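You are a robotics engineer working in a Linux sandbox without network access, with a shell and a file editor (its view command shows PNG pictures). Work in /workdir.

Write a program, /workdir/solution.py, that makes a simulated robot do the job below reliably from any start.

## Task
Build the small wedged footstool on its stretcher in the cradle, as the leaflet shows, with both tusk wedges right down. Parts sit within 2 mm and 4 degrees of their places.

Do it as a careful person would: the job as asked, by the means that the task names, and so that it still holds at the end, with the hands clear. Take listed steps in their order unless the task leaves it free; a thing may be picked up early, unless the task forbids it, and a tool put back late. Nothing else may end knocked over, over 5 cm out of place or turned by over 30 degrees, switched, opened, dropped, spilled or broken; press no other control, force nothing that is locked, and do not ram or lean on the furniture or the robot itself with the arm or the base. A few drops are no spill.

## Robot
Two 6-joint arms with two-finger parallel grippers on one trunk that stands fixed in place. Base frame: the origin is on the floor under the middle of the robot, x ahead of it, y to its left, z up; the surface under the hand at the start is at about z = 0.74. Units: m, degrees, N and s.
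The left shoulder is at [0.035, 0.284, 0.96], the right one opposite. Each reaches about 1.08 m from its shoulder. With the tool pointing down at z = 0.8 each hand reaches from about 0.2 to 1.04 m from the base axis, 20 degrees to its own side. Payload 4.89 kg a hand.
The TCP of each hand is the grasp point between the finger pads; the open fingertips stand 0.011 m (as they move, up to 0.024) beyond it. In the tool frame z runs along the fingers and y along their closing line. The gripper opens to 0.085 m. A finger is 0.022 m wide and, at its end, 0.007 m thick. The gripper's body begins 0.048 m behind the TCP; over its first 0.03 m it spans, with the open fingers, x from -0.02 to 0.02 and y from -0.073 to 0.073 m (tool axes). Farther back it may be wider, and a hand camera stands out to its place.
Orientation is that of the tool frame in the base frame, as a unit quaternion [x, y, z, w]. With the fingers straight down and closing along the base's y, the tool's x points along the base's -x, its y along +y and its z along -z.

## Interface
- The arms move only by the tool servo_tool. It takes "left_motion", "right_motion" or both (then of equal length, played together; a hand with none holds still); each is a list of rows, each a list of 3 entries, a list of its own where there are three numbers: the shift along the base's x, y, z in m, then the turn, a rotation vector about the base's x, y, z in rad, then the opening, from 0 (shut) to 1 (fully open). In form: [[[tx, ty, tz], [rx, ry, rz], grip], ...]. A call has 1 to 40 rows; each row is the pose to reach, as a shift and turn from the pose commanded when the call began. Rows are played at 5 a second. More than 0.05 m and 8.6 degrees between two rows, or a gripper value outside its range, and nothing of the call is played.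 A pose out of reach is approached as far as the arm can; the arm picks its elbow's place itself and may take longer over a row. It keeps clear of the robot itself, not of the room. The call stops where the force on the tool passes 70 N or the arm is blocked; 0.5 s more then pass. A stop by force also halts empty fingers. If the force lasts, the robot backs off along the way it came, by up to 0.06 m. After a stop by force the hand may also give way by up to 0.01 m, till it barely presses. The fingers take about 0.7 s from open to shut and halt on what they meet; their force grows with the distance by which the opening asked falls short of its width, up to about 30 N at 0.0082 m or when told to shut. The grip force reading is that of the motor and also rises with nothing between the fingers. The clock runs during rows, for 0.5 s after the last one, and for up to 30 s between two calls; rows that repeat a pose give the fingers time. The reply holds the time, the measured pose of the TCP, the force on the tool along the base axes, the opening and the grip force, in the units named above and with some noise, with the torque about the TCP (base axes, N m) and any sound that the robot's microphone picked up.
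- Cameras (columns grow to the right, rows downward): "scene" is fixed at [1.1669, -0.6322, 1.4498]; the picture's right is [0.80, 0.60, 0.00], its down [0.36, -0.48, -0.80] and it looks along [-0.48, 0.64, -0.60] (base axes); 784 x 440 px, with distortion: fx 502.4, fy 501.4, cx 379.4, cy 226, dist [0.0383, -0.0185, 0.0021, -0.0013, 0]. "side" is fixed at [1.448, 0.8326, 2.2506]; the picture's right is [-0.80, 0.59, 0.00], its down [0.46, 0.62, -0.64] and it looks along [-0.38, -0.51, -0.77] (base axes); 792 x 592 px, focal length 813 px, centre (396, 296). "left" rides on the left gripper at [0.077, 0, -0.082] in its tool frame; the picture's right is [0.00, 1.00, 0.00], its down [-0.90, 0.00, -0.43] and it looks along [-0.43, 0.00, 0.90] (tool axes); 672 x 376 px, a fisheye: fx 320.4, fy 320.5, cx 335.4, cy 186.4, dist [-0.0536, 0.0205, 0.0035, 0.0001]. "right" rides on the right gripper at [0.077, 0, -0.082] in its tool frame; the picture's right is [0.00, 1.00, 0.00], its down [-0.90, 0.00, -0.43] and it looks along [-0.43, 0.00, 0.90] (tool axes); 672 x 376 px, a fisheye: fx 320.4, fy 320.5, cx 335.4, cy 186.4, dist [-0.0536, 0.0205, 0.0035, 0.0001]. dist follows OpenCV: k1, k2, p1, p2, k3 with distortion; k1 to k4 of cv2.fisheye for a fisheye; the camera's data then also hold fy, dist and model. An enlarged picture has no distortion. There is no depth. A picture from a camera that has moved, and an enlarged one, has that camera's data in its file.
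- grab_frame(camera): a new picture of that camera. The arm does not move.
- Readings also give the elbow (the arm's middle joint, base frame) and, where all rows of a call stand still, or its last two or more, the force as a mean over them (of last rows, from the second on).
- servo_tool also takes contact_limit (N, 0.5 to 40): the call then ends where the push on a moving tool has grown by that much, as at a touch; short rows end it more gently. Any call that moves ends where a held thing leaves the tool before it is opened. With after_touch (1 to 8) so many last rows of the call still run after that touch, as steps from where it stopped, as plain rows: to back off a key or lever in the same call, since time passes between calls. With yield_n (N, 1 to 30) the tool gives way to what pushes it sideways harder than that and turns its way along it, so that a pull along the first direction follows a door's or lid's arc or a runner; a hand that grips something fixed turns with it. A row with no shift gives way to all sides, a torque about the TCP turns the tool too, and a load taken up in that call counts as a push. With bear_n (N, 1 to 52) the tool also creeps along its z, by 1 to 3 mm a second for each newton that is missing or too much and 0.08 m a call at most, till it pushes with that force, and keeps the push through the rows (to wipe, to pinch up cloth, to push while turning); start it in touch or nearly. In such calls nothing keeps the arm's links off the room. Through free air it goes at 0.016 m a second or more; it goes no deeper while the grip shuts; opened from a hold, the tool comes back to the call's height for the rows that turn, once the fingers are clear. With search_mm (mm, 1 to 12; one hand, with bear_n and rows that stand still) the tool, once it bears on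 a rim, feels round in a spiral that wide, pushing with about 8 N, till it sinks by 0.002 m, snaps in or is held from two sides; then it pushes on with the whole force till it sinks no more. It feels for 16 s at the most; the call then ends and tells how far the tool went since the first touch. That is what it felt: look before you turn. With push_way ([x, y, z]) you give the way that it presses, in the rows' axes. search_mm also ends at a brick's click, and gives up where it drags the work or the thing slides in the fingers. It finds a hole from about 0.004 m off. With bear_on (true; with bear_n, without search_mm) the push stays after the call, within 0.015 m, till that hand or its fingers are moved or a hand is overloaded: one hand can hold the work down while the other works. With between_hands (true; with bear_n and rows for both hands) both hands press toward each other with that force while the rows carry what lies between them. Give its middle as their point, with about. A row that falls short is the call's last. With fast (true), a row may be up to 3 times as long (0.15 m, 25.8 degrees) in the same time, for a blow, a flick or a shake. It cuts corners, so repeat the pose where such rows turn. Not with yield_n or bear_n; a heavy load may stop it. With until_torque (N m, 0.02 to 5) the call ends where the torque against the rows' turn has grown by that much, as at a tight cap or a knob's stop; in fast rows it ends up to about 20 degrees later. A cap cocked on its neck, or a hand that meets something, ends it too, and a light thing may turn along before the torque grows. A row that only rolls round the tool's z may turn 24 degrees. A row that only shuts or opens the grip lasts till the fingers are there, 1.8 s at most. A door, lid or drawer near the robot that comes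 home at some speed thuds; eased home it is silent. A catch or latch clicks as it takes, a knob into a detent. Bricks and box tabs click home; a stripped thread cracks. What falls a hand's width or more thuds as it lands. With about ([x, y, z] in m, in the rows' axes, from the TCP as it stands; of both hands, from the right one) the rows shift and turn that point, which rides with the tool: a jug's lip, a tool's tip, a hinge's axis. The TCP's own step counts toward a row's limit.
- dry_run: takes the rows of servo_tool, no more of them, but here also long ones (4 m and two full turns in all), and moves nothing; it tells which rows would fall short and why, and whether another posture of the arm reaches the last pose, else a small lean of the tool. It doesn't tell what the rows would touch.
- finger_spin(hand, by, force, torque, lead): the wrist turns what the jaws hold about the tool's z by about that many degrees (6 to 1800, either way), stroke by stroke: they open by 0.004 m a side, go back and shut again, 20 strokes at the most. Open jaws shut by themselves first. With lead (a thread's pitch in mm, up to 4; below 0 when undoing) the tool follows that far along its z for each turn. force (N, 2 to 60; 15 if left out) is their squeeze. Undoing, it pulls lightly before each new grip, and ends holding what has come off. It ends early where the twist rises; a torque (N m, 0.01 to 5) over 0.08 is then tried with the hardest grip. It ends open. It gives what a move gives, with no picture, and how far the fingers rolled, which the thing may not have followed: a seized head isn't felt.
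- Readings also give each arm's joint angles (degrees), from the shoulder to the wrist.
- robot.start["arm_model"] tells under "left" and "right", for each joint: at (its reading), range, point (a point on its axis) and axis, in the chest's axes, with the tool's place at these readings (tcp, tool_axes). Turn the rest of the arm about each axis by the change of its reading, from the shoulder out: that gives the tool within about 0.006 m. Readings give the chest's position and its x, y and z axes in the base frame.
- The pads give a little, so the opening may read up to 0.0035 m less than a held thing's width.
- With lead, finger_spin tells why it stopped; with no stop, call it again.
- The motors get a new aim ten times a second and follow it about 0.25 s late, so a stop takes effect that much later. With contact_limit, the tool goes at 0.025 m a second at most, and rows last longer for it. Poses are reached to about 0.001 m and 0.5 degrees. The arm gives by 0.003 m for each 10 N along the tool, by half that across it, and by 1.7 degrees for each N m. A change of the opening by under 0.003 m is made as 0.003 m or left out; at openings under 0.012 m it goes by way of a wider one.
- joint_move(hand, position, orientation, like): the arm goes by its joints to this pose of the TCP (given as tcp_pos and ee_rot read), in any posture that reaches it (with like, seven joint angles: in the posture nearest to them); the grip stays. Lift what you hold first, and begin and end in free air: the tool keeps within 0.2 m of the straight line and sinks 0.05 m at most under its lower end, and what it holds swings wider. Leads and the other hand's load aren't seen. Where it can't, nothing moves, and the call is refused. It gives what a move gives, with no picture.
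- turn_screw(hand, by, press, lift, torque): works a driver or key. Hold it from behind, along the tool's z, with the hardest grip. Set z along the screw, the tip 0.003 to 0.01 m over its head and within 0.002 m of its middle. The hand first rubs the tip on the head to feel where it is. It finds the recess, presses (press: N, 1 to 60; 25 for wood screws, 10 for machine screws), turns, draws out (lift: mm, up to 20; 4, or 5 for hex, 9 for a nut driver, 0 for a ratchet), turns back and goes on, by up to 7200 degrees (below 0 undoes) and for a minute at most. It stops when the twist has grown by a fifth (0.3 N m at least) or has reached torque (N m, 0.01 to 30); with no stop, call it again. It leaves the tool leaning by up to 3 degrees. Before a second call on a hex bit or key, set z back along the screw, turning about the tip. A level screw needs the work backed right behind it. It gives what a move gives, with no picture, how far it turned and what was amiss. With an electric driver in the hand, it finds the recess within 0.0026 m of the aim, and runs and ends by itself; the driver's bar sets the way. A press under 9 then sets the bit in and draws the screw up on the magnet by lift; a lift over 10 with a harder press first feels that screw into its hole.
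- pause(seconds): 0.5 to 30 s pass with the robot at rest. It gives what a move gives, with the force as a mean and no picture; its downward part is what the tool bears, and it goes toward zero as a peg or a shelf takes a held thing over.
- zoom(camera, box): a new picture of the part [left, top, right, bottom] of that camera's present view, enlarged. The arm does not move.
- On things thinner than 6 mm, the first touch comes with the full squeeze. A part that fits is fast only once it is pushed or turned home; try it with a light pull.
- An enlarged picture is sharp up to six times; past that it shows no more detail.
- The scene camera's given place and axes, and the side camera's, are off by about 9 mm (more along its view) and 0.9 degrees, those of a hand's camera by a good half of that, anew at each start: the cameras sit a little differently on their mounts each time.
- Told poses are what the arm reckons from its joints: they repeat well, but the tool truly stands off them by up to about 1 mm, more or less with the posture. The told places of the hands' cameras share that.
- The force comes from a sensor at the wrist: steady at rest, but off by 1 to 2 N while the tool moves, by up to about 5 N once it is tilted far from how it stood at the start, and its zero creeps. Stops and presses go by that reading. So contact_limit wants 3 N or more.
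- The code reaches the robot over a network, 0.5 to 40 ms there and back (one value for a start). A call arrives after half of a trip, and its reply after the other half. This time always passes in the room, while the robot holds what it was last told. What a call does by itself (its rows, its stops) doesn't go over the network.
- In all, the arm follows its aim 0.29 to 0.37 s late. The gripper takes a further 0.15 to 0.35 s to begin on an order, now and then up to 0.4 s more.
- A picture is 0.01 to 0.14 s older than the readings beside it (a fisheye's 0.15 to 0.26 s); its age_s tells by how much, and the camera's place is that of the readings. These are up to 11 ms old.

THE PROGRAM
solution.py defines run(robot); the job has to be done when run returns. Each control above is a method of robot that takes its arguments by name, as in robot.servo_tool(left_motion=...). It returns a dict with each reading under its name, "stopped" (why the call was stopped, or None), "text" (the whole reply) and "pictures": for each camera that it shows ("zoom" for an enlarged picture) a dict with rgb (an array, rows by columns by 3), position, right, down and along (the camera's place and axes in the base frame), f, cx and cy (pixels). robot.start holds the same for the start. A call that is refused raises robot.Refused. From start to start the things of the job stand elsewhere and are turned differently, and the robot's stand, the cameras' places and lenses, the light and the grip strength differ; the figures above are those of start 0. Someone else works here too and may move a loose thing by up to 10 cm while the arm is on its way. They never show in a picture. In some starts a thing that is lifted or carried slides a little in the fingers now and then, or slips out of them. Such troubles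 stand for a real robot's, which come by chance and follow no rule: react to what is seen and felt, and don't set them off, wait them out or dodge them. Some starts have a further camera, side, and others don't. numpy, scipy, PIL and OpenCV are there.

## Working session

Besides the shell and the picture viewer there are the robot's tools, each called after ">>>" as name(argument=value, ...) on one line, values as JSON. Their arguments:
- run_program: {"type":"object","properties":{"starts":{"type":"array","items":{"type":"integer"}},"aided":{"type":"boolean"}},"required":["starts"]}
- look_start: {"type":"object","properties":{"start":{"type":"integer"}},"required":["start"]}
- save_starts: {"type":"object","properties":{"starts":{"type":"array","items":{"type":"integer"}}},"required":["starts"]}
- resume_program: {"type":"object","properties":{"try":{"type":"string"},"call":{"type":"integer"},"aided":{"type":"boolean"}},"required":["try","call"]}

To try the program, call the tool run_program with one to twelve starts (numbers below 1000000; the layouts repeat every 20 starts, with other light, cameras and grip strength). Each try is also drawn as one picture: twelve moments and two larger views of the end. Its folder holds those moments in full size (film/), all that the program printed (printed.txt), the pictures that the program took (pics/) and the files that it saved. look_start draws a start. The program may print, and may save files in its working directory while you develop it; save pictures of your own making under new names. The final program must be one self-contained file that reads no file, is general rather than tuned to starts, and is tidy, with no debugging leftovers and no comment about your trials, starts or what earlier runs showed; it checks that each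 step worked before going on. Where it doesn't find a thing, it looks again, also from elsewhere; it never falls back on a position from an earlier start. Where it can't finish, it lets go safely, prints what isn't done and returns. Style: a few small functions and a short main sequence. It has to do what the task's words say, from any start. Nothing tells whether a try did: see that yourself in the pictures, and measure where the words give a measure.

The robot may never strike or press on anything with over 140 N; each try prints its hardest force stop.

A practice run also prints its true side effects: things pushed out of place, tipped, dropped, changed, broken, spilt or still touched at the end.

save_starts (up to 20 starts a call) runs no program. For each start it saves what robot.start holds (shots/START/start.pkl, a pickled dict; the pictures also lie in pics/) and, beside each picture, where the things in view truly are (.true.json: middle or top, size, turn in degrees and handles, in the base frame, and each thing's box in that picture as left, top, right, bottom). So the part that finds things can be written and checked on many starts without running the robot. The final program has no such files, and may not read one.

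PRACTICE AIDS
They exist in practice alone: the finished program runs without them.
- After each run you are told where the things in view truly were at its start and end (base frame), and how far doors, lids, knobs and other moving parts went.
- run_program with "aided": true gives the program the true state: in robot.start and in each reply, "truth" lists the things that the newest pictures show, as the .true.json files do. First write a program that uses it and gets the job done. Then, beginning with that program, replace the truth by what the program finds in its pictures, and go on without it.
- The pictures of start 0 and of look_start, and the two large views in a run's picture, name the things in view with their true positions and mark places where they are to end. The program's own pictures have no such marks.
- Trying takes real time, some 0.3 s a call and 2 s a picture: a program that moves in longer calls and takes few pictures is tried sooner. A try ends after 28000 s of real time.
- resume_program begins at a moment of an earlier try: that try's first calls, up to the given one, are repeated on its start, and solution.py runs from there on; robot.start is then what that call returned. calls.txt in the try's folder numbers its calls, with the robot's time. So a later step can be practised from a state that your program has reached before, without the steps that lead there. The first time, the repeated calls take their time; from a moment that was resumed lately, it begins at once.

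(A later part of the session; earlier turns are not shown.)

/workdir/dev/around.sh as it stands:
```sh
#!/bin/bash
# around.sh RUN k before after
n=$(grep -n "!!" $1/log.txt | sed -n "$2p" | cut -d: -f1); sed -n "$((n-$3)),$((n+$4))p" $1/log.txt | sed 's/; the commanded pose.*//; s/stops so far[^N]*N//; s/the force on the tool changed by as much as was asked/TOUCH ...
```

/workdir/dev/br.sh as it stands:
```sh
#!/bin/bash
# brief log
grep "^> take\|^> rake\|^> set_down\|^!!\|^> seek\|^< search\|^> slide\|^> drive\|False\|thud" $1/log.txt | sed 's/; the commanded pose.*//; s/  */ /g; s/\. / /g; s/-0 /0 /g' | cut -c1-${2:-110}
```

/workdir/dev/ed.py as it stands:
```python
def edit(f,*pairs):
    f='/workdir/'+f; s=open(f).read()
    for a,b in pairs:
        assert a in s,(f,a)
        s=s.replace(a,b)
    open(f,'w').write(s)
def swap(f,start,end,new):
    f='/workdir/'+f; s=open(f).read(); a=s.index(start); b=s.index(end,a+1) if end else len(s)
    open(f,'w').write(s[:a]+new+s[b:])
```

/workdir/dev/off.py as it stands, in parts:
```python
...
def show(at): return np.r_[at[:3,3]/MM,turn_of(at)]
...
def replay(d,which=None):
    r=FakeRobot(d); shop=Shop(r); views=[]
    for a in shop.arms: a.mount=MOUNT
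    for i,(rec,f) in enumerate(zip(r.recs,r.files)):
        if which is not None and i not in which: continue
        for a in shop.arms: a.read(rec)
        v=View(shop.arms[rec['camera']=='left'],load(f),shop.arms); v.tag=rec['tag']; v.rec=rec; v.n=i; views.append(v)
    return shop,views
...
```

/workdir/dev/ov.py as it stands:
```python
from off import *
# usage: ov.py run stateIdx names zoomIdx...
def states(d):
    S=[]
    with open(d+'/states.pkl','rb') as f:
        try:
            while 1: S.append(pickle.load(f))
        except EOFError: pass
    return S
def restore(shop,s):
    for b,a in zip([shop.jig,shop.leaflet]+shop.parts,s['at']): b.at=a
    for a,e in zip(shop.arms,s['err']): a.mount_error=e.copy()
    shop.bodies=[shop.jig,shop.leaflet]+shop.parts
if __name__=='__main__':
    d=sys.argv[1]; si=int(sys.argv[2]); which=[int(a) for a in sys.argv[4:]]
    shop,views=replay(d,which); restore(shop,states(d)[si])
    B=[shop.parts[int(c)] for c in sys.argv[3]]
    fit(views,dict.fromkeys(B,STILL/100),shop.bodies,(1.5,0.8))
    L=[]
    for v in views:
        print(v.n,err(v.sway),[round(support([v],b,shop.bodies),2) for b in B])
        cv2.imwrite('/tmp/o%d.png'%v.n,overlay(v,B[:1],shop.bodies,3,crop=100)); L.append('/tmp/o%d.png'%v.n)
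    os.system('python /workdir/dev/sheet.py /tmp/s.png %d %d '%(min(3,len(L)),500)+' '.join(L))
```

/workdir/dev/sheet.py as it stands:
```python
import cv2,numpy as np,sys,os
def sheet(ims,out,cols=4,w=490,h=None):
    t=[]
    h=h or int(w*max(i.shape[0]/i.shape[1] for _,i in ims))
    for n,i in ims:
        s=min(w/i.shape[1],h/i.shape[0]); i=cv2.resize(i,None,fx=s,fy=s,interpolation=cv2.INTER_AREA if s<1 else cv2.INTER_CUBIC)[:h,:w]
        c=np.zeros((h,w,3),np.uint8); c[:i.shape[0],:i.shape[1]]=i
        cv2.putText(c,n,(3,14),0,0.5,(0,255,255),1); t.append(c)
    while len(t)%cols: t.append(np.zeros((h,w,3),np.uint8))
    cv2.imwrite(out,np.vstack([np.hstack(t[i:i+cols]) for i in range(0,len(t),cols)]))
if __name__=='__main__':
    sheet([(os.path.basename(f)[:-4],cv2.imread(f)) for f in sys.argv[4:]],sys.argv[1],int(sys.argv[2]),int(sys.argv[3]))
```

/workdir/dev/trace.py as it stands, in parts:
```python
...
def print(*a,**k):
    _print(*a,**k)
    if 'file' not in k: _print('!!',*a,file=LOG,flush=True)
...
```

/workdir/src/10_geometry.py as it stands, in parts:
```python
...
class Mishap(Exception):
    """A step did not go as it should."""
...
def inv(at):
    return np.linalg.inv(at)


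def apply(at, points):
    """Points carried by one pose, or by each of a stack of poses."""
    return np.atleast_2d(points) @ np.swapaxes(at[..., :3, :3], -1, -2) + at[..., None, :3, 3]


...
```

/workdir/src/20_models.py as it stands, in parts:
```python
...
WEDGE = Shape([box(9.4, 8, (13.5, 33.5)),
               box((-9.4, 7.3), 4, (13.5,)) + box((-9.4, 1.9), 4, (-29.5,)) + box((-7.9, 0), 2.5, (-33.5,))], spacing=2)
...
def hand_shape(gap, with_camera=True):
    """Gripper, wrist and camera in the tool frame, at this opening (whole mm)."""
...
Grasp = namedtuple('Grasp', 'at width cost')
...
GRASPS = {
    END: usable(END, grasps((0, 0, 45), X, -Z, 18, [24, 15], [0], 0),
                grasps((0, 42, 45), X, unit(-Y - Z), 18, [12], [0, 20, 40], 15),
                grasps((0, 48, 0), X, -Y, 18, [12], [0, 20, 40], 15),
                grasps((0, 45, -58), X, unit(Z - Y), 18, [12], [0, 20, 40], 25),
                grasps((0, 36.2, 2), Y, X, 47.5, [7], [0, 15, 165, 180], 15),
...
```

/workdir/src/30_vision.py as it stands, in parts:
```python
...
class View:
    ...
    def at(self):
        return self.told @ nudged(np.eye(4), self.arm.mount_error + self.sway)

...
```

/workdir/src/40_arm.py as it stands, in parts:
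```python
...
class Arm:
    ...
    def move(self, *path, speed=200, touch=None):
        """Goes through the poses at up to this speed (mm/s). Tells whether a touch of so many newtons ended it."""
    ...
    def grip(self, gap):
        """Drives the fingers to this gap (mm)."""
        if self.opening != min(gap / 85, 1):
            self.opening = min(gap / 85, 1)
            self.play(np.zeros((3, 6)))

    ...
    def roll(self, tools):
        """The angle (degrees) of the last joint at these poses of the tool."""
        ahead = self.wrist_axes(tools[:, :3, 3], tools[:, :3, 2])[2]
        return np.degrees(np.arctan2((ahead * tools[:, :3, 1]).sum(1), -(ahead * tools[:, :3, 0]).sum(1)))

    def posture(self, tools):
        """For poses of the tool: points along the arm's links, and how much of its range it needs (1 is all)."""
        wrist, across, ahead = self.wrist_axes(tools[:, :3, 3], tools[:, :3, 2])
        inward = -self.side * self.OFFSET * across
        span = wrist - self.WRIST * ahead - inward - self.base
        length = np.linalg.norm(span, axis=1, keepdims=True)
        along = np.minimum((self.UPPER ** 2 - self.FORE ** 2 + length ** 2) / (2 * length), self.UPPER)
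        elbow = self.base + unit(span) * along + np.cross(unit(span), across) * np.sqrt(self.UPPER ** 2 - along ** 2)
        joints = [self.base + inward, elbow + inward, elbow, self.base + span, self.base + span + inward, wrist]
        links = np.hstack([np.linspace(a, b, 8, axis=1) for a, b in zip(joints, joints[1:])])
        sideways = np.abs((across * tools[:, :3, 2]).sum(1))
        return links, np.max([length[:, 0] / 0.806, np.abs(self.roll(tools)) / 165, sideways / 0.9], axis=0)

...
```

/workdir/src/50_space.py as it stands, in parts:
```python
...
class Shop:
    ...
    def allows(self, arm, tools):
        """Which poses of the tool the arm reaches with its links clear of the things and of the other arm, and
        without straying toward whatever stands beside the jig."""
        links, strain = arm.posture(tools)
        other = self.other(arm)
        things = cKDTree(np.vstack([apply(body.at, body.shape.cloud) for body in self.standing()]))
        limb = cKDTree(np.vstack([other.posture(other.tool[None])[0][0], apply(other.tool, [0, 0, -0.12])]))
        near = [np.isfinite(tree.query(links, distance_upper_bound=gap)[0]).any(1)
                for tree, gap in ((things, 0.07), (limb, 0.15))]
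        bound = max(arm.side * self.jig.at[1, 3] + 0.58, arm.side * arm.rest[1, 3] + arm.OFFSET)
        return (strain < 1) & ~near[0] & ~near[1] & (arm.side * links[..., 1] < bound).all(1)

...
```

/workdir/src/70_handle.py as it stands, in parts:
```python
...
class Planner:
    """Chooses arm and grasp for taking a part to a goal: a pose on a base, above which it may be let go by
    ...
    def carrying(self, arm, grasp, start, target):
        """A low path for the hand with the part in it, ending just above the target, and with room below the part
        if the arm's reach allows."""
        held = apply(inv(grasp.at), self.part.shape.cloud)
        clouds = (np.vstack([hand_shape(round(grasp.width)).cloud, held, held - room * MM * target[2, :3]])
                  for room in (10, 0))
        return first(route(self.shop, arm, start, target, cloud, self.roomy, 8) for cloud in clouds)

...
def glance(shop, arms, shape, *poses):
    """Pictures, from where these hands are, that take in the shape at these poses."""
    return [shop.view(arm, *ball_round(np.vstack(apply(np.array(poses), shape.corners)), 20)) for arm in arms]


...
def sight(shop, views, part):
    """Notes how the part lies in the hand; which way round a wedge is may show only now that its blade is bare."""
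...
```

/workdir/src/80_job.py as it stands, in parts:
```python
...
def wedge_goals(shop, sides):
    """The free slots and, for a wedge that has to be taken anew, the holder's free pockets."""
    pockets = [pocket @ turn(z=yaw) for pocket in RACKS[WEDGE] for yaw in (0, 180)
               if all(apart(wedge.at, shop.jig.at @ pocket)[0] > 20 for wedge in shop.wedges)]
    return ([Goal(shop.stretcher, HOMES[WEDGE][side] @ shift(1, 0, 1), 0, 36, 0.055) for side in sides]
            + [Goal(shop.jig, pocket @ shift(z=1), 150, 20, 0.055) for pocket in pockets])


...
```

View /workdir/runs/017_start49/film.png

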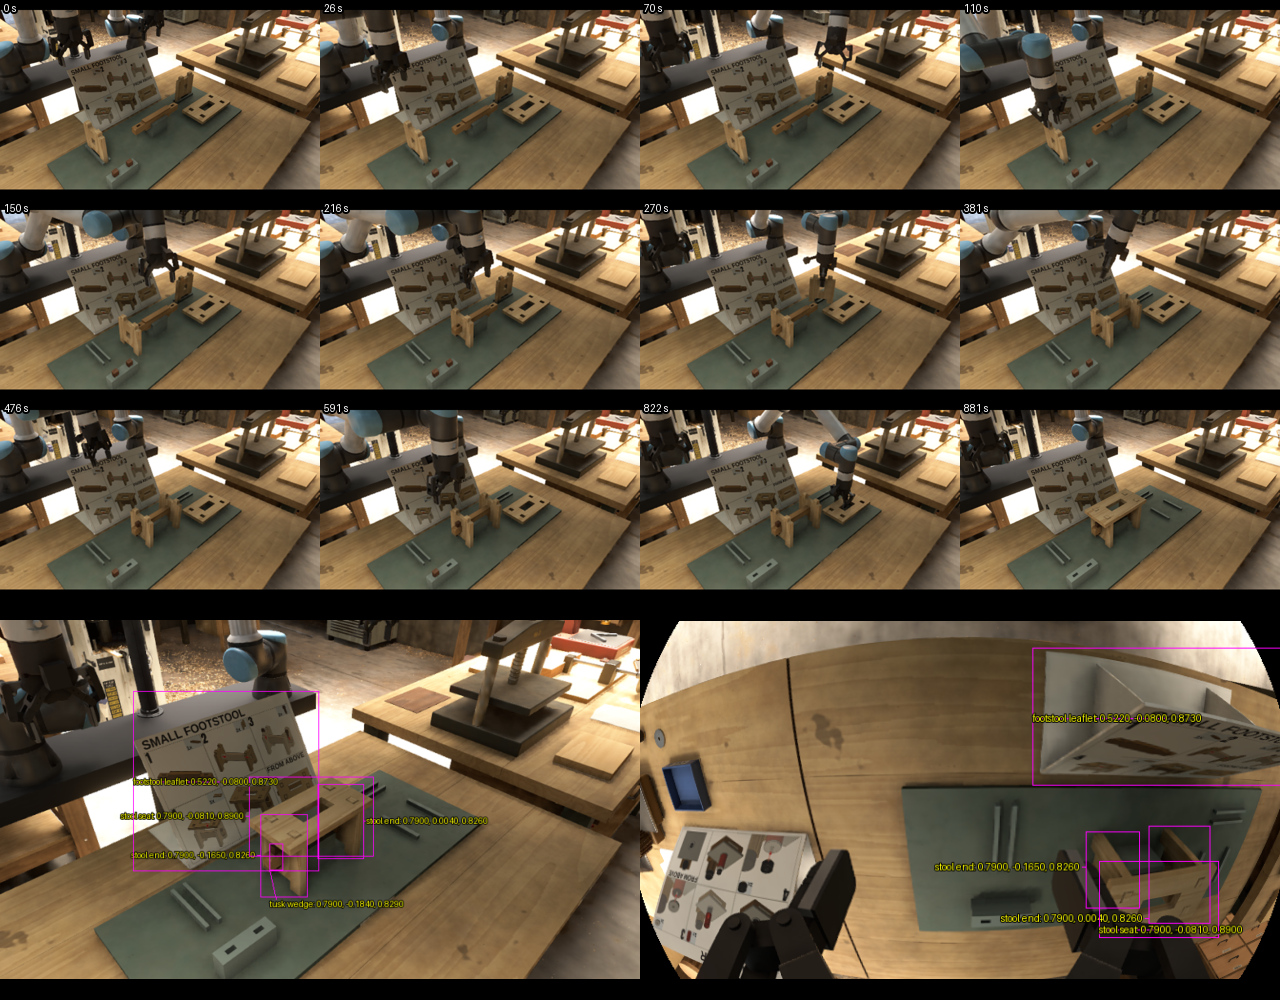

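```bash
cd /workdir/dev && cat > p5.py <<'EOF'
from ov import *
d='../runs/017_start49'
shop,V=replay(d,[66]); S=[s for s in states(d) if s['n']<=62]; restore(shop,S[-1])
arm=shop.arms[0]; part=[w for w in shop.wedges if w.at[0,3]>0.85][0]
goal=wedge_goals(shop,{1})[0]
P=Planner(shop,part)
g=[g for g in GRASPS[WEDGE] if abs(g.cost-2.5)<0.01]
for grasp in g:
    print(show(grasp.at))
    start=part.at@grasp.at; target=goal.base.at@goal.offset@grasp.at
    way=arm.way(start,target,8)
    held=apply(inv(grasp.at),WEDGE.cloud); cloud=np.vstack([hand_shape(16).cloud,held])
    lift=P.roomy.lift(way,cloud)
    needed = np.maximum(way[:, 2, 3], maximum_filter1d((way[:, 2, 3] + lift) * (lift > 0), 3))
    needed = np.minimum(np.maximum.accumulate(needed), np.maximum.accumulate(needed[::-1])[::-1])
    way[:,2,3]=needed
    print(needed*1000); print(shop.allows(arm,way)*1); print(arm.posture(way)[1]*100); print(arm.roll(way))
    print(bool(P.carrying(arm,grasp,start,target)))
EOF
python p5.py; grep -n "^> take right wedge" -A12 ../runs/017_start49/log.txt | tail -14 | cut -c1-150
```

```text
[  2.16   0.    39.62 179.32   0.    15.69]
[880.32 880.32 880.32 880.32 880.32 880.32 880.32 880.32 880.32 880.32 880.32 880.32 880.32 880.32 880.32 880.32 880.32 880.32 880.32 880.32 880.32 880.32 884.21 927.4  968.42 977.14 978.44 978.44
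 978.45 978.45 978.45 973.71 960.04 960.04 960.04 960.04 960.04 960.04 960.04 960.04 960.04 960.04 960.04 960.04 960.04 960.04 960.04 960.04 960.04 960.04 960.04 960.04 960.04]
[1 1 1 1 1 1 1 1 1 1 1 1 1 1 1 1 1 1 1 1 1 1 1 1 1 1 1 1 1 1 1 1 1 1 1 1 1 1 1 1 1 1 1 1 1 1 1 1 1 1 1 1 1]
[91.48 91.25 91.03 90.82 90.62 90.43 90.24 90.07 89.9  89.74 89.6  89.46 89.33 89.2  89.09 88.99 88.9  88.81 88.74 88.67 88.61 88.56 88.63 89.97 91.51 91.86 91.92 91.92 91.93 91.96 91.99 91.83 91.32
 91.38 91.45 91.53 91.62 91.71 91.82 91.93 92.05 92.18 92.32 92.47 92.63 92.8  92.97 93.15 93.35 93.55 93.76 93.97 94.2 ]
[ 80.7   81.26  81.82  82.38  82.94  83.5   84.06  84.62  85.18  85.74  86.3   86.86  87.42  87.98  88.54  89.1   89.66  90.22  90.78  91.34  91.9   92.46  93.02  93.58  94.14  94.7   95.26  95.82
  96.38  96.94  97.5   98.06  98.62  99.18  99.74 100.3  100.86 101.42 101.98 102.54 103.1  103.66 104.22 104.78 105.34 105.9  106.46 107.02 107.58 108.14 108.7  109.26 109.82]
True
[  7.84   0.    39.62 179.32  -0.   -15.69]
[880.32 880.32 880.32 880.32 880.32 880.32 880.32 880.32 880.32 880.32 880.32 880.32 880.32 880.32 880.32 880.32 880.32 880.32 880.32 880.32 880.32 894.97 908.35 927.78 968.42 977.15 978.44 978.44
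 978.44 978.44 978.44 973.71 960.04 960.04 960.04 960.04 960.04 960.04 960.04 960.04 960.04 960.04 960.04 960.04 960.04 960.04 960.04 960.04 960.04 960.04 960.04 960.04 960.04]
[1 1 1 1 1 1 1 1 1 1 1 1 1 1 1 1 1 1 1 1 1 1 1 1 1 1 1 1 1 1 1 1 1 1 1 1 1 1 1 1 1 1 1 1 1 1 1 1 1 1 1 1 0]
[ 91.99  91.88  91.77  91.67  91.58  91.5   91.43  91.37  91.32  91.27  91.24  91.21  91.2   91.19  91.19  91.2   91.22  91.25  91.29  91.34  91.39  91.87  92.35  93.08  94.7   95.16  95.32  95.44
  95.56  95.7   95.84  95.79  95.41  95.57  95.75  95.94  96.13  96.33  96.54  96.76  96.98  97.22  97.46  97.71  97.97  98.23  98.51  98.79  99.08  99.38  99.68  99.99 100.31]
[ 87.02  87.56  88.11  88.66  89.21  89.75  90.3   90.85  91.4   91.95  92.49  93.04  93.59  94.14  94.69  95.23  95.78  96.33  96.88  97.42  97.97  98.52  99.07  99.62 100.16 100.71 101.26 101.81
 102.36 102.9  103.45 104.   104.55 105.1  105.64 106.19 106.74 107.29 107.83 108.38 108.93 109.48 110.03 110.57 111.12 111.67 112.22 112.77 113.31 113.86 114.41 114.96 115.5 ]
True
--
435:> take right wedge grasp([  5.   0.  40. 180.   0.   0.] w16 c0)
436-    668.9 right 10  [ 891.7 -363.8  887.2] F [0.2, 0.9, 0.4] gap 0.0852 0.2
437-668.9 ZOOM 85 right take f 1161.5
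438-    fit wedge  3 sup 0.83 moved [ 0.  -0.3 -0.8 -0.   0.   0. ] err [-0.1 -0.7 -2. ] true [0.891, -0.369, 0.788] yaw 90.0 tilt 0
439-    671.5 right 3  [ 891.5 -363.8  887.3] F [0.8, 0.1, 0.4] gap 0.0264 0.1
440-    675.3 right 16 6 [ 890.5 -364.8  825.5] F [0.2, 0.9, 0.5] gap 0.0264 0.0
441-    676.9 right 3  [ 890.5 -364.8  825.7] F [-0.1, 0.8, 0.6] gap 0.016 37.7
442-> set_down right wedge goal(stretcher [104.   0.   2.   0.   0.   0.])
443-> carry right wedge
444-    684.6 right 22 4 [ 862.7 -257.5  889. ] F [0.6, 1.1, 0.5] gap 0.016 37.9
445-    686.6 right 5 4 [ 857.1 -234.9  888.9] F [0.6, -0.2, -0.4] gap 0.016 38.1
446-686.6 ZOOM 86 right carry f 779.3
447-    fit wedge held 3 sup 0.78 moved [-0.6  0.2  0.5 -0.6  0.  -0.2] err [ 0.2 -1.3 -3.2] true [0.857, -0.239, 0.852] yaw 90.0 tilt 0
```

```bash
cd /workdir/dev && cat > /tmp/e.py <<'EOF'
from ed import *
edit('src/40_arm.py',('length[:, 0] / 0.806, np.abs(self.roll(tools)) / 165, sideways / 0.9]','length[:, 0] / 0.812, np.abs(self.roll(tools)) / 166, sideways / 0.91]'))
edit('src/50_space.py',('''        without straying toward whatever stands beside the jig."""
        links, strain = arm.posture(tools)
        other = self.other(arm)
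''','''        without straying toward whatever stands beside the jig. An empty hand keeps a little of its range in reserve."""
        links, strain = arm.posture(tools)
        other, share = self.other(arm), 1 if any(part.holder is arm for part in self.parts) else 0.992
'''),('(strain < 1) &','(strain < share) &'))
EOF
PYTHONPATH=. python /tmp/e.py
cat > drop.py <<'EOF'
# ---- dev: lets go of a part in mid-carry, to practise recovery
DROP_KINDS=['seat','seat','wedge','wedge','wedge','end']
_carry=carry
def carry(shop,planner,arm,part,place):
    if 'drop' not in DEV:
        r=np.random.default_rng(int(DEV['robot'].start['pictures']['scene']['rgb'].sum()))
        k=r.choice(DROP_KINDS); DEV['drop']=[k,0 if k=='seat' else int(r.random()<0.6),r.uniform(0.15,1)]; DEV['seen']=[]
    k,n,f=DEV['drop']
    if part.name==k and part not in DEV['seen']:
        DEV['seen'].append(part)
        if len(DEV['seen'])==n+1:
            path=planner.carrying(arm,Grasp(inv(part.at),arm.gap,0),arm.tool,place@inv(part.at))
            arm.move(*path[:int(len(path)*f)+1],speed=45,touch=4)
            print('DROP',k,n,'%.2f'%f,show(inv(shop.jig.at)@arm.tool@part.at)[:3].round())
            arm.grip(arm.gap+4); arm.grip(0)
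            if arm.gap<5: raise Mishap('the held thing left the tool')
            sight(shop, glance(shop, [arm], part.shape, arm.tool @ part.at), part)
    return _carry(shop,planner,arm,part,place)
EOF
./build.sh dev/rec.py dev/trace.py dev/drop.py; ./br.sh ../runs/017_start61 | head -30
```

```text
1357 solution.py
> take right end grasp([ 0 0 45 127 127 0.] w18 c0)
> set_down right end goal(jig [ -20 -147 74 0 0 90.])
> slide_on end 0
> take right end grasp([ 0 0 54 127 -127 0.] w18 c12)
> take left end grasp([ 0 0 45 -127 127 0.] w18 c0)
> set_down left end goal(jig [-20 148 74 0 0 -90.])
> slide_on end 1
> take left end grasp([ 0 0 54 127 127 0.] w18 c0)
> take right wedge grasp([ 8 0 40 179 0 -16.] w16 c2)
> set_down right wedge goal(stretcher [-104 0 2 0 0 180.])
> drive_wedge wedge 0
> take right wedge grasp([ 0 7 43 116 116 -21.] w18.7 c26)
> set_down right wedge goal(stretcher [104 0 2 0 0 0.])
> take left wedge grasp([ 8 0 40 179 0 -16.] w16 c2)
> set_down left wedge goal(stretcher [104 0 2 0 0 0.])
> drive_wedge wedge 1
> take left seat grasp([ 0 40 7 0 180 0.] w43 c0)
> set_down left seat goal(stretcher [ 0 0 62 0 0 0.])
!! The footstool is built.
!! time 797.7 pictures 100 cpu 83
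```

>>> run_program(starts=[0,1,2,3,4,5,6,7,8,9,11,13], aided=true)

```text
start 0: the program ran to its end; ended at 1007 s after 394 calls; force stops 0; side effects: none; picture: runs/018_start0/film.png
truly, at the start (base frame, m): stool end middle [0.68, -0.295, 0.826], turned 90.0 degrees; stool end middle [0.655, 0.26, 0.826], turned -180.0 degrees; tusk wedge middle [0.84, -0.32, 0.788], turned 90.0 degrees; tusk wedge middle [0.84, -0.26, 0.788], turned 90.0 degrees; stool seat middle [0.805, 0.265, 0.772], turned 90.0 degrees; footstool leaflet middle [0.475, -0.025, 0.873], turned 90.0 degrees; stool stretcher middle [0.74, -0.03, 0.828], turned 90.0 degrees
truly, at the end (base frame, m): stool end middle [0.741, -0.115, 0.826], turned 90.0 degrees; stool end middle [0.739, 0.054, 0.826], turned -90.0 degrees; tusk wedge middle [0.741, -0.133, 0.829], turned -89.0 degrees; tusk wedge middle [0.74, 0.073, 0.829], turned 90.0 degrees; stool seat middle [0.74, -0.03, 0.89], turned 90.0 degrees
DROP wedge 0 0.32 [  48. -125.  118.]
Mishap: the held thing left the tool
The footstool is built.
time 1006.9 pictures 121 cpu 116

start 1: the program ran to its end; ended at 1136 s after 421 calls; force stops 0; side effects: none; picture: runs/018_start1/film.png
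truly, at the start (base frame, m): stool end middle [0.73, -0.195, 0.826], turned 90.0 degrees; stool end middle [0.705, 0.36, 0.826], turned -180.0 degrees; tusk wedge middle [0.89, -0.22, 0.788], turned 90.0 degrees; tusk wedge middle [0.89, -0.16, 0.788], turned 90.0 degrees; stool seat middle [0.855, 0.365, 0.772], turned 90.0 degrees; footstool leaflet middle [0.522, 0.07, 0.873], turned 90.0 degrees; stool stretcher middle [0.79, 0.07, 0.828], turned 90.0 degrees
truly, at the end (base frame, m): stool end middle [0.789, -0.025, 0.826], turned 90.0 degrees; stool end middle [0.79, 0.144, 0.826], turned 90.0 degrees; tusk wedge middle [0.791, 0.163, 0.83], turned 90.0 degrees; tusk wedge middle [0.789, -0.044, 0.829], turned -90.0 degrees; stool seat middle [0.79, 0.06, 0.89], turned 90.0 degrees; footstool leaflet middle [0.522, 0.07, 0.873], turned 90.0 degrees
DROP seat 0 0.67 [  0.  94. 172.]
Mishap: the seat is not in the hand as it should be
The footstool is built.
time 1135.9 pictures 131 cpu 169

start 2: the program ran to its end; ended at 2617 s after 956 calls; force stops 1, the hardest at 70 N; side effects: none; picture: runs/018_start2/film.png
truly, at the start (base frame, m): stool end middle [0.68, -0.295, 0.826], turned 90.0 degrees; stool end middle [0.655, 0.26, 0.826], turned -180.0 degrees; tusk wedge middle [0.84, -0.32, 0.788], turned 90.0 degrees; tusk wedge middle [0.84, -0.26, 0.788], turned 90.0 degrees; stool seat middle [0.805, 0.265, 0.772], turned 90.0 degrees; footstool leaflet middle [0.473, -0.008, 0.873], turned 90.0 degrees; stool stretcher middle [0.74, -0.03, 0.828], turned 90.0 degrees
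truly, at the end (base frame, m): stool end middle [0.74, -0.112, 0.826], turned 90.0 degrees; stool end middle [0.74, 0.057, 0.826], turned -91.0 degrees; tusk wedge middle [0.74, 0.076, 0.829], turned 89.0 degrees; tusk wedge middle [0.739, -0.131, 0.829], turned -90.0 degrees; stool seat middle [0.739, -0.027, 0.89], turned 90.0 degrees
Mishap: stopped in row 4 (right hand): the held thing left the tool; the commanded pose is now the measured one
Mishap: the wedge cannot be reached where it lies
Mishap: the right hand was held up
Mishap: the right hand was held up
Mishap: the right hand was held up
Mishap: the fingers met something before they were round the wedge
Mishap: stopped in row 17 (right hand): the held thing left the tool; the commanded pose is now the measured one
Mishap: stopped in row 11 (right hand): the held thing left the tool; the commanded pose is now the measured one
The footstool is built.
time 2616.6 pictures 287 cpu 426

start 3: the program ran to its end; ended at 1704 s after 648 calls; force stops 0; side effects: none; picture: runs/018_start3/film.png
truly, at the start (base frame, m): stool end middle [0.73, -0.295, 0.826], turned 90.0 degrees; stool end middle [0.705, 0.26, 0.826], turned -180.0 degrees; tusk wedge middle [0.89, -0.32, 0.788], turned 90.0 degrees; tusk wedge middle [0.89, -0.26, 0.788], turned 90.0 degrees; stool seat middle [0.855, 0.265, 0.772], turned 90.0 degrees; footstool leaflet middle [0.527, -0.034, 0.873], turned 90.0 degrees
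truly, at the end (base frame, m): stool end middle [0.791, -0.115, 0.826], turned 90.0 degrees; stool end middle [0.79, 0.055, 0.826], turned 90.0 degrees; tusk wedge middle [0.791, -0.133, 0.829], turned -90.0 degrees; tusk wedge middle [0.79, 0.073, 0.829], turned 90.0 degrees; stool seat middle [0.79, -0.03, 0.89], turned 90.0 degrees
DROP wedge 0 0.86 [  -5. -121.  141.]
Mishap: the held thing left the tool
Mishap: stopped in row 22 (right hand): the held thing left the tool; the commanded pose is now the measured one
Mishap: stopped in row 6 (right hand): the held thing left the tool; the commanded pose is now the measured one
The footstool is built.
time 1704.1 pictures 198 cpu 201

start 4: the program ran to its end; ended at 1407 s after 528 calls; force stops 0; side effects: none; picture: runs/018_start4/film.png
truly, at the start (base frame, m): stool end middle [0.78, -0.245, 0.826], turned 90.0 degrees; stool end middle [0.755, 0.31, 0.826], turned -180.0 degrees; tusk wedge middle [0.94, -0.27, 0.788], turned 90.0 degrees; tusk wedge middle [0.94, -0.21, 0.788], turned 90.0 degrees; stool seat middle [0.905, 0.315, 0.772], turned 90.0 degrees; footstool leaflet middle [0.572, 0.02, 0.873], turned 90.0 degrees
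truly, at the end (base frame, m): stool end middle [0.841, -0.065, 0.826], turned 90.0 degrees; stool end middle [0.84, 0.104, 0.826], turned -90.0 degrees; tusk wedge middle [0.841, -0.084, 0.829], turned -90.0 degrees; tusk wedge middle [0.912, -0.012, 0.759], turned -154.0 degrees; stool seat middle [0.905, 0.315, 0.772], turned 90.0 degrees
DROP wedge 1 0.84 [ -5.  49. 179.]
Mishap: the held thing left the tool
Mishap: the wedge cannot be reached where it lies
Mishap: the wedge cannot be reached where it lies
Mishap: the wedge cannot be reached where it lies
Mishap: the wedge cannot be reached where it lies
Mishap: the wedge cannot be reached where it lies
Mishap: the wedge cannot be reached where it lies
Mishap: the wedge cannot be reached where it lies
Mishap: the wedge cannot be reached where it lies
Mishap: the wedge cannot be reached where it lies
Not done: the wedges, the seat
time 1406.8 pictures 178 cpu 257

start 5: the program ran to its end; ended at 964 s after 377 calls; force stops 0; side effects: none; picture: runs/018_start5/film.png
truly, at the start (base frame, m): stool end middle [0.73, -0.345, 0.826], turned 90.0 degrees; stool end middle [0.705, 0.21, 0.826], turned -180.0 degrees; tusk wedge middle [0.89, -0.37, 0.788], turned 90.0 degrees; tusk wedge middle [0.89, -0.31, 0.788], turned 90.0 degrees; stool seat middle [0.855, 0.215, 0.772], turned 90.0 degrees; footstool leaflet middle [0.522, -0.08, 0.873], turned 90.0 degrees; stool stretcher middle [0.79, -0.08, 0.828], turned 90.0 degrees
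truly, at the end (base frame, m): stool end middle [0.79, -0.164, 0.826], turned 90.0 degrees; stool end middle [0.79, 0.005, 0.826], turned 90.0 degrees; tusk wedge middle [0.79, 0.024, 0.829], turned 91.0 degrees; tusk wedge middle [0.79, -0.183, 0.829], turned -91.0 degrees; stool seat middle [0.79, -0.08, 0.89], turned 90.0 degrees; footstool leaflet middle [0.522, -0.08, 0.873], turned 90.0 degrees
DROP wedge 0 0.71 [   9. -141.  100.]
Mishap: the held thing left the tool
The footstool is built.
time 963.6 pictures 116 cpu 112

start 6: the program ran to its end; ended at 978 s after 375 calls; force stops 0; side effects: none; picture: runs/018_start6/film.png
truly, at the start (base frame, m): stool end middle [0.68, -0.295, 0.826], turned 90.0 degrees; stool end middle [0.655, 0.26, 0.826], turned -180.0 degrees; tusk wedge middle [0.84, -0.32, 0.788], turned 90.0 degrees; tusk wedge middle [0.84, -0.26, 0.788], turned 90.0 degrees; stool seat middle [0.805, 0.265, 0.772], turned 90.0 degrees; footstool leaflet middle [0.472, -0.03, 0.873], turned 90.0 degrees; stool stretcher middle [0.74, -0.03, 0.828], turned 90.0 degrees; footstool jig board middle [0.76, -0.03, 0.783], turned 90.0 degrees
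truly, at the end (base frame, m): stool end middle [0.739, -0.115, 0.826], turned 90.0 degrees; stool end middle [0.74, 0.054, 0.826], turned -90.0 degrees; tusk wedge middle [0.739, -0.134, 0.829], turned -91.0 degrees; tusk wedge middle [0.741, 0.073, 0.829], turned 90.0 degrees; stool seat middle [0.739, -0.031, 0.89], turned 90.0 degrees
DROP wedge 1 0.84 [  -5. -132.  139.]
Mishap: the held thing left the tool
The footstool is built.
time 978.0 pictures 115 cpu 111

start 7: the program ran to its end; ended at 752 s after 291 calls; force stops 0; side effects: none; picture: runs/018_start7/film.png
truly, at the start (base frame, m): stool end middle [0.73, -0.345, 0.826], turned 90.0 degrees; stool end middle [0.705, 0.21, 0.826], turned -180.0 degrees; tusk wedge middle [0.89, -0.37, 0.788], turned 90.0 degrees; tusk wedge middle [0.89, -0.31, 0.788], turned 90.0 degrees; stool seat middle [0.855, 0.215, 0.772], turned 90.0 degrees; footstool leaflet middle [0.522, -0.08, 0.873], turned 90.0 degrees; stool stretcher middle [0.79, -0.08, 0.828], turned 90.0 degrees
truly, at the end (base frame, m): stool end middle [0.79, -0.164, 0.826], turned 90.0 degrees; stool end middle [0.789, 0.004, 0.826], turned -90.0 degrees; tusk wedge middle [0.791, -0.183, 0.829], turned -90.0 degrees; tusk wedge middle [0.789, 0.023, 0.829], turned 90.0 degrees; stool seat middle [0.789, -0.08, 0.89], turned 90.0 degrees; footstool leaflet middle [0.522, -0.08, 0.873], turned 90.0 degrees
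DROP end 1 0.56 [-58. 211. 118.]
The footstool is built.
time 751.6 pictures 88 cpu 79

start 8: the program ran to its end; ended at 736 s after 289 calls; force stops 0; side effects: none; picture: runs/018_start8/film.png
truly, at the start (base frame, m): stool end middle [0.68, -0.295, 0.826], turned 90.0 degrees; stool end middle [0.655, 0.26, 0.826], turned -180.0 degrees; tusk wedge middle [0.84, -0.32, 0.788], turned 90.0 degrees; tusk wedge middle [0.84, -0.26, 0.788], turned 90.0 degrees; stool seat middle [0.805, 0.265, 0.772], turned 90.0 degrees; footstool leaflet middle [0.472, -0.03, 0.873], turned 90.0 degrees; stool stretcher middle [0.74, -0.03, 0.828], turned 90.0 degrees
truly, at the end (base frame, m): stool end middle [0.74, -0.113, 0.826], turned 90.0 degrees; stool end middle [0.739, 0.056, 0.826], turned -90.0 degrees; tusk wedge middle [0.74, -0.132, 0.829], turned -90.0 degrees; tusk wedge middle [0.74, 0.075, 0.829], turned 90.0 degrees; stool seat middle [0.74, -0.028, 0.89], turned 90.0 degrees
DROP seat 0 0.72 [ 44. 295.  34.]
The footstool is built.
time 736.4 pictures 90 cpu 79

start 9: the program ran to its end; ended at 984 s after 389 calls; force stops 0; side effects: none; picture: runs/018_start9/film.png
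truly, at the start (base frame, m): stool end middle [0.73, -0.345, 0.826], turned 90.0 degrees; stool end middle [0.705, 0.21, 0.826], turned -180.0 degrees; tusk wedge middle [0.89, -0.37, 0.788], turned 90.0 degrees; tusk wedge middle [0.89, -0.31, 0.788], turned 90.0 degrees; stool seat middle [0.855, 0.215, 0.772], turned 90.0 degrees; footstool leaflet middle [0.522, -0.08, 0.873], turned 90.0 degrees; stool stretcher middle [0.79, -0.08, 0.828], turned 90.0 degrees
truly, at the end (base frame, m): stool end middle [0.789, -0.165, 0.826], turned 90.0 degrees; stool end middle [0.79, 0.005, 0.826], turned 90.0 degrees; tusk wedge middle [0.79, 0.023, 0.829], turned 90.0 degrees; tusk wedge middle [0.79, -0.183, 0.829], turned -90.0 degrees; stool seat middle [0.79, -0.08, 0.89], turned 90.0 degrees; footstool leaflet middle [0.522, -0.08, 0.873], turned 90.0 degrees
Mishap: the fingers met something before they were round the wedge
Mishap: the fingers did not shut squarely on the wedge
DROP seat 0 0.96 [-19.   8. 172.]
The footstool is built.
time 984.0 pictures 122 cpu 123

start 11: the program ran to its end; ended at 742 s after 294 calls; force stops 0; side effects: none; picture: runs/018_start11/film.png
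truly, at the start (base frame, m): stool end middle [0.68, -0.295, 0.826], turned 90.0 degrees; stool end middle [0.655, 0.26, 0.826], turned -180.0 degrees; tusk wedge middle [0.84, -0.32, 0.788], turned 90.0 degrees; tusk wedge middle [0.84, -0.26, 0.788], turned 90.0 degrees; stool seat middle [0.805, 0.265, 0.772], turned 90.0 degrees; footstool leaflet middle [0.472, -0.03, 0.873], turned 90.0 degrees; stool stretcher middle [0.74, -0.03, 0.828], turned 90.0 degrees; footstool jig board middle [0.76, -0.03, 0.783], turned 90.0 degrees
truly, at the end (base frame, m): stool end middle [0.74, -0.114, 0.826], turned 90.0 degrees; stool end middle [0.739, 0.056, 0.826], turned -90.0 degrees; tusk wedge middle [0.74, -0.132, 0.83], turned -90.0 degrees; tusk wedge middle [0.739, 0.074, 0.829], turned 90.0 degrees; stool seat middle [0.74, -0.029, 0.89], turned 91.0 degrees
DROP end 1 0.29 [-82. 250. 104.]
The footstool is built.
time 742.3 pictures 89 cpu 79

start 13: the program ran to its end; ended at 734 s after 296 calls; force stops 0; side effects: none; picture: runs/018_start13/film.png
truly, at the start (base frame, m): stool end middle [0.68, -0.295, 0.826], turned 90.0 degrees; stool end middle [0.655, 0.26, 0.826], turned -180.0 degrees; tusk wedge middle [0.84, -0.32, 0.788], turned 90.0 degrees; tusk wedge middle [0.84, -0.26, 0.788], turned 90.0 degrees; stool seat middle [0.805, 0.265, 0.772], turned 90.0 degrees; footstool leaflet middle [0.472, -0.03, 0.873], turned 90.0 degrees; stool stretcher middle [0.74, -0.03, 0.828], turned 90.0 degrees
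truly, at the end (base frame, m): stool end middle [0.74, -0.114, 0.826], turned 91.0 degrees; stool end middle [0.739, 0.054, 0.826], turned -90.0 degrees; tusk wedge middle [0.74, -0.133, 0.829], turned -90.0 degrees; tusk wedge middle [0.74, 0.073, 0.829], turned 90.0 degrees; stool seat middle [0.74, -0.03, 0.89], turned 90.0 degrees
DROP end 0 0.71 [ -38. -182.   90.]
The footstool is built.
time 734.1 pictures 91 cpu 80
```

```bash
cd /workdir && dev/around.sh runs/018_start9 1 16 8; echo ....; dev/around.sh runs/018_start9 2 14 3
```

```text
 fit stretcher 3 sup 0.62 moved [ 0. 0.9 0.8 -0. 0. -0.1] err [ 0.4 0.3 -0.9] true [0.79, -0.08, 0.828] yaw 90.0 tilt 0
 fit end 3 sup 0.66 moved [ 0.7 0.8 -0.1 0. -0. 0. ] err [ 1.7 0.6 -1.6] true [0.789, -0.165, 0.826] yaw 90.0 tilt 0
 fit end 3 sup 0.68 moved [ 0.5 0.7 -0.1 0. -0. 0.1] err [ 1. 0.9 -1.4] true [0.79, 0.004, 0.826] yaw 90.0 tilt 1
> inspect right [wedge] 2
 377.6 right 10 [ 661.2 -115.8 1039.8] F [-0.9, 0.0, -0.3] gap 0.0849 0.1
377.6 ZOOM 45 right inspect f 1784.2
 381.5 right 16 [ 902.7 -247.6 1040.8] F [0.5, 0.0, 1.6] gap 0.0849 0.0
381.5 ZOOM 46 right inspect f 1786.4
 fit wedge 3 sup 0.82 moved [ 0.1 -0.1 0. -0. -0. -0.5] err [ 1.7 -0.1 -0.9] true [0.89, -0.31, 0.788] yaw 90.0 tilt 0
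> take right wedge grasp([ 8. 0. 40. 179. -0. -16.] w16 c2)
 384.8 right 10 [ 891.9 -291.8 885.6] F [0.2, -0.3, -0.9] gap 0.0849 0.0
384.8 ZOOM 47 right take f 1139.5
 fit wedge 3 sup 0.81 moved [-1.5 -2.6 -1.8 -0. 0. 0. ] err [ 0.2 -2.7 -2.8] true [0.89, -0.31, 0.788] yaw 90.0 tilt 0
 387.3 right 3 [ 891.9 -291.8 885.6] F [0.0, -0.4, -0.8] gap 0.0257 0.1
 390.8 right 15 6 [ 889.6 -304.8 828.1] F [0.6, 0.1, 0.3] gap 0.0257 0.1 stopped in row 15 (right hand): TOUCH
 392.8 right 7 [ 890.1 -297.4 867.3] F [0.4, -0.3, -1.0] gap 0.0257 0.2
!! Mishap: the fingers met something before they were round the wedge
> stand_clear
 397.9 right 22 [ 529.7 -420.4 1099.7] F [0.0, 0.1, 0.1] gap 0.0257 0.1
 398.6 right 1 [ 529.9 -420.3 1099.6] F [0.2, -0.1, 0.1] gap 0.0257 0.0
 400.4 right 3 [ 529.9 -420.3 1099.7] F [0.2, 0.0, 0.0] gap 0.0853 0.0
> survey
> overview
 402.6 right 8 [ 680.2 -278.1 1129.9] F [0.3, -0.4, 0.3] gap 0.0853 0.0
402.6 ZOOM 48 right overview f 287.2
....
 502.8 right 10 [ 902.7 -372.4 1040.8] F [-0.4, -0.1, -1.5] gap 0.0853 0.1
502.8 ZOOM 62 right inspect f 1786.4
 506.7 right 16 [ 659.5 -503.8 1040.4] F [-0.2, -0.3, 0.7] gap 0.0853 0.0
506.7 ZOOM 63 right inspect f 1786.4
 fit wedge 3 sup 0.77 moved [ 0.5 -0.4 0.6 0. 0. -0.1] err [ 1.8 -0.6 0.1] true [0.89, -0.31, 0.788] yaw 90.0 tilt 0
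> take right wedge grasp([ 8. 0. 40. 179. -0. -16.] w16 c2)
 512.4 right 22 [ 840.2 -340.3 921.1] F [-0.3, -0.2, -0.8] gap 0.0853 0.1
 514.8 right 9 [ 891.4 -292.7 886.6] F [0.2, -0.4, -1.0] gap 0.0853 0.1
514.8 ZOOM 64 right take f 1132.6
 fit wedge 3 sup 0.82 moved [-1.5 -1.2 -1.8 -0. -0. -0. ] err [ 0.3 -2. -1.6] true [0.89, -0.31, 0.788] yaw 90.0 tilt 0
 517.1 right 3 [ 891.3 -292.7 886.6] F [0.3, -0.4, -1.0] gap 0.026 0.0
 520.7 right 15 6 [ 890.6 -304.6 827.8] F [-0.8, -0.3, 3.0] gap 0.026 0.1
 522.5 right 3 [ 890.7 -304.6 828. ] F [0.3, 0.2, 4.1] gap 0.0232 29.6
 525.0 right 3 [ 890.7 -304.6 827.9] F [0.0, -0.1, -0.6] gap 0.0332 0.1
!! Mishap: the fingers did not shut squarely on the wedge
> stand_clear
 530.0 right 22 [ 529.5 -419.2 1098.8] F [0.0, 0.0, -0.3] gap 0.0332 0.0
 530.8 right 1 [ 529.7 -419.2 1098.7] F [0.2, -0.1, -0.4] gap 0.0332 0.0
```

```bash
cd /workdir && dev/around.sh runs/018_start2 1 6 2; echo ....; dev/around.sh runs/018_start2 2 14 1; echo ....; dev/around.sh runs/018_start2 3 12 6; echo ...; dev/around.sh runs/018_start2 4 6 4;  echo ...; dev/around.sh runs/018_start2 5 6 4; echo ...; dev/around.sh runs/018_start2 6 8 4; grep -n "70 N\|passed" runs/018_start2/log.txt | head -3 | cut -c1-250
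```

```text
 383.2 right 3 [ 839.2 -254.6 887.2] F [-0.3, 0.2, 0.0] gap 0.0265 0.1
 386.6 right 14 6 [ 840.5 -254.9 828.2] F [0.0, 0.2, 0.1] gap 0.0265 0.1
 388.1 right 3 [ 840.4 -254.8 828.1] F [0.2, -0.2, 0.2] gap 0.0161 28.4
> set_down right wedge goal(stretcher [104. 0. 2. 0. 0. 0.])
 396.1 right 22 4 [ 807.8 -146.6 901.4] F [0.3, 0.4, -0.4] gap 0.0161 28.7
 397.7 right 22 4 [ 805.7 -140.2 928.9] F [-0.2, -0.1, -0.2] gap 0.0 23.1 heard: thud stopped in row 4 (right hand): the held thing left the tool
!! Mishap: stopped in row 4 (right hand): the held thing left the tool
> stand_clear
 400.3 right 10 [ 805.7 -140.1 989.1] F [-0.4, 0.3, -0.5] gap 0.0 23.5
....
512.2 ZOOM 61 right seek f 1464.6
 517.4 right 22 [ 823.8 -240.4 1040. ] F [-0.7, -0.1, -0.9] gap 0.0851 0.1
 521.1 right 16 [ 883.2 -431. 1039.6] F [-0.7, 0.5, -0.8] gap 0.0851 0.1
521.1 ZOOM 62 right seek f 1784.2
 526.0 right 21 [ 530.1 -420.1 1100.4] F [-0.4, 0.2, -0.3] gap 0.0851 0.2
> search wedge
 fit wedge 15 sup 0.69 moved [-0.1 -0. -0.2 -0.5 -0.1 -0.2] err [-0.8 1.2 -2. ] true [0.822, -0.102, 0.759] yaw 142.0 tilt 85
< search True 2.5s
== STEP t 526.0 str [-0.1 -0. 0.3 -0. 0. -0.2]
 end 0 [ 0.3 0.4 0.2 -0. 0. -0. ]
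 end 1 [0. 0.1 0.3 0. 0. 0. ]
 wedge 0 [-31.4 82. -70.7 44.9 -90.9 -99.8]
> bring [wedge]
> rake wedge
!! Mishap: the wedge cannot be reached where it lies
> stand_clear
....
 end 1 [ 0.9 -1.7 -2.3 0. 0. -0.1]
 wedge 0 [-31.2 81.1 -71. 44.5 -90.8 -99.9]
> bring [wedge]
> rake wedge
 723.1 right 3 [ 530.6 -419.7 1100. ] F [-0.4, 0.2, -0.6] gap 0.0 20.9
 728.2 right 22 [ 844.7 -101.1 939.9] F [-1.2, -0.9, -1.1] gap 0.0 20.6
 730.0 right 6 [ 845.5 -101.5 802. ] F [-1.1, -1.0, -0.8] gap 0.0 20.9
 732.3 right 14 4 [ 846.6 -101.3 789.9] F [-0.9, -0.6, -0.8] gap 0.0 20.9 stopped in row 9 (right hand): TOUCH
 737.1 right 21 20 [905.4 -99.6 795.7] F [-1.2, -0.8, -1.9] gap 0.0 20.7 the right upper arm leant on something, up to 65 N hardest press of base, trunk or arm so far: 65
 738.5 right 4 [905.8 -99.7 808.6] F [-0.8, -0.5, -1.4] gap 0.0 20.3 the right upper arm leant on something, up to 65 N hardest press of base, trunk or arm so far: 65 N
> seek wedge
 743.4 right 21 [ 626.3 -318. 1039. ] F [-0.5, 0.2, -0.9] gap 0.0 20.6 the right upper arm leant on something, up to 46 N hardest press of base, trunk or arm so far: 65 N
!! Mishap: the right hand was held up
> stand_clear
 746.4 right 12 [ 530.6 -419.8 1100.3] F [-0.2, 0.2, -1.2] gap 0.0 20.6 hardest press of base, trunk or arm so far: 65 N
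 748.6 right 3 [ 530.7 -419.8 1100.3] F [0.1, 0.5, -1.5] gap 0.0851 0.0 hardest press of base, trunk or arm so far: 65 N
> survey
> overview
 750.8 right 8 [ 688.7 -297.9 1130. ] F [-0.8, 0.3, -0.5] gap 0.0851 0.0 hardest press of base, trunk or arm so far: 65 N
...
 873.8 right 6 [ 838.3 -114.2 794.1] F [-1.5, -0.6, -1.2] gap 0.0 23.5 hardest press of base, trunk or arm so far: 65 N
 875.7 right 14 4 [ 838.3 -114.5 784.2] F [-2.2, -1.1, -0.2] gap 0.0 19.0 hardest press of base, trunk or arm so far: 65 N stopped in row 7 (right hand): TOUCH
 880.5 right 21 20 [ 898. -113. 789.4] F [-0.9, -1.3, -1.6] gap 0.0 23.7 the right upper arm leant on something, up to 57 N hardest press of base, trunk or arm so far: 65
 881.9 right 4 [ 898.7 -113.4 802.2] F [-1.4, 0.0, -2.0] gap 0.0 23.6 the right upper arm leant on something, up to 57 N hardest press of base, trunk or arm so far: 65 N
> seek wedge
 886.2 right 18 [ 715.6 -392.9 1036.8] F [-1.1, 0.2, -1.6] gap 0.0 23.9 the right upper arm leant on something, up to 40 N hardest press of base, trunk or arm so far: 65 
!! Mishap: the right hand was held up
> stand_clear
 889.8 right 15 [ 530.4 -419.2 1099.4] F [0.2, 0.5, -0.4] gap 0.0 23.3 hardest press of base, trunk or arm so far: 65 N
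 892.0 right 3 [ 530.4 -419.3 1099.4] F [-0.5, 0.8, -0.7] gap 0.0851 0.0 hardest press of base, trunk or arm so far: 65 N
> survey
...
 1222.6 right 7 [ 827.4 -144. 793.1] F [-0.4, 0.0, -1.8] gap 0.0 23.0 hardest press of base, trunk or arm so far: 78 N 
 1224.8 right 14 4 [ 827.8 -143.5 781.7] F [-0.7, -0.8, -0.6] gap 0.0 23.1 hardest press of base, trunk or arm so far: 78 N stopped in row 9 (right hand): TOUCH
 1229.6 right 21 20 [ 880.9 -113.4 785.8] F [-0.6, -0.1, -1.2] gap 0.0 22.8 the right upper arm leant on something, up to 61 N hardest press of base, trunk or arm so far:
 1231.0 right 4 [ 880.2 -113.5 798.7] F [-0.1, -0.1, -1.5] gap 0.0 22.9 the right upper arm leant on something, up to 61 N hardest press of base, trunk or arm so far: 78 
> seek wedge
 1235.5 right 19 [ 713.8 -367.9 1037.1] F [-0.1, 0.4, -1.6] gap 0.0 23.3 the right upper arm leant on something, up to 41 N hardest press of base, trunk or arm so far: 78
!! Mishap: the right hand was held up
> stand_clear
 1239.1 right 15 [ 530.2 -420.5 1099.9] F [0.6, 0.4, -0.4] gap 0.0 23.1 hardest press of base, trunk or arm so far: 78 N 
 1241.1 right 3 [ 530.2 -420.4 1099.9] F [0.8, 0.4, -0.6] gap 0.0851 0.1 hardest press of base, trunk or arm so far: 78 N 
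 1243.1 left 3 [ 530.5 419.6 1100. ] F [0.7, 0.7, -1.8] gap 0.0849 0.1 hardest press of base, trunk or arm so far: 78 N 
...
 1641.6 right 22 [ 900.7 -120.6 954.1] F [0.3, 0.8, -1.0] gap 0.0849 0.1 hardest press of base, trunk or arm so far: 78 N 
 1646.6 right 22 [874.1 -92.1 869.5] F [0.3, 1.0, -0.3] gap 0.0849 0.0 hardest press of base, trunk or arm so far: 78 N 
 1649.8 right 13 [862.5 -78.2 830.1] F [0.1, 0.3, -1.2] gap 0.0849 0.1 hardest press of base, trunk or arm so far: 78 N 
1649.8 ZOOM 161 right take f 964.2
 fit wedge 3 sup 0.59 moved [-1. -3. 1.1 -0. -0. -0. ] err [ 0.3 -1.7 -8. ] true [0.857, -0.123, 0.759] yaw 174.0 tilt 85
 1652.0 right 3 [862.5 -78.2 830.1] F [0.1, 0.7, -0.8] gap 0.0283 0.0 hardest press of base, trunk or arm so far: 78 N 
 1655.5 right 15 6 [860.2 -95.4 777.9] F [0.2, 1.6, -0.5] gap 0.0283 0.0 hardest press of base, trunk or arm so far: 78 N stopped in row 15 (right hand): TOUCH
 1657.7 right 8 [860.8 -85.4 816.8] F [0.2, 1.1, -1.2] gap 0.0283 0.0 hardest press of base, trunk or arm so far: 78 N 
!! Mishap: the fingers met something before they were round the wedge
> stand_clear
 1662.7 right 22 [ 530.2 -420.1 1099.5] F [0.1, 0.9, -1.2] gap 0.0283 0.0 hardest press of base, trunk or arm so far: 78 N 
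 1663.9 right 3 [ 530.5 -419.9 1099.4] F [-0.1, 0.5, -1.4] gap 0.0283 0.1 hardest press of base, trunk or arm so far: 78 N 
 1665.9 right 3 [ 530.5 -419.9 1099.4] F [0.2, 0.7, -1.3] gap 0.0851 0.1 hardest press of base, trunk or arm so far: 78 N 
601:    1102.0 right 21 20 [850.2 -72.3 791.6] F [-0.4, 0.9, 0.2] gap 0.0 15.3 hardest press of base, trunk or arm so far: 78 N stops so far: 2, the hardest at 70 N stopped in row 9 (right hand): the force on the tool passed its limit at 70 N (the re
602:    1103.4 right 4  [850.5 -71.5 806.4] F [0.2, 0.8, -1.1] gap 0.0 15.2 hardest press of base, trunk or arm so far: 78 N stops so far: 2, the hardest at 70 N
604:    1108.3 right 21  [ 718.9 -393.4 1041.6] F [-0.9, 0.2, -1.2] gap 0.0 15.2 hardest press of base, trunk or arm so far: 78 N stops so far: 2, the hardest at 70 N
```

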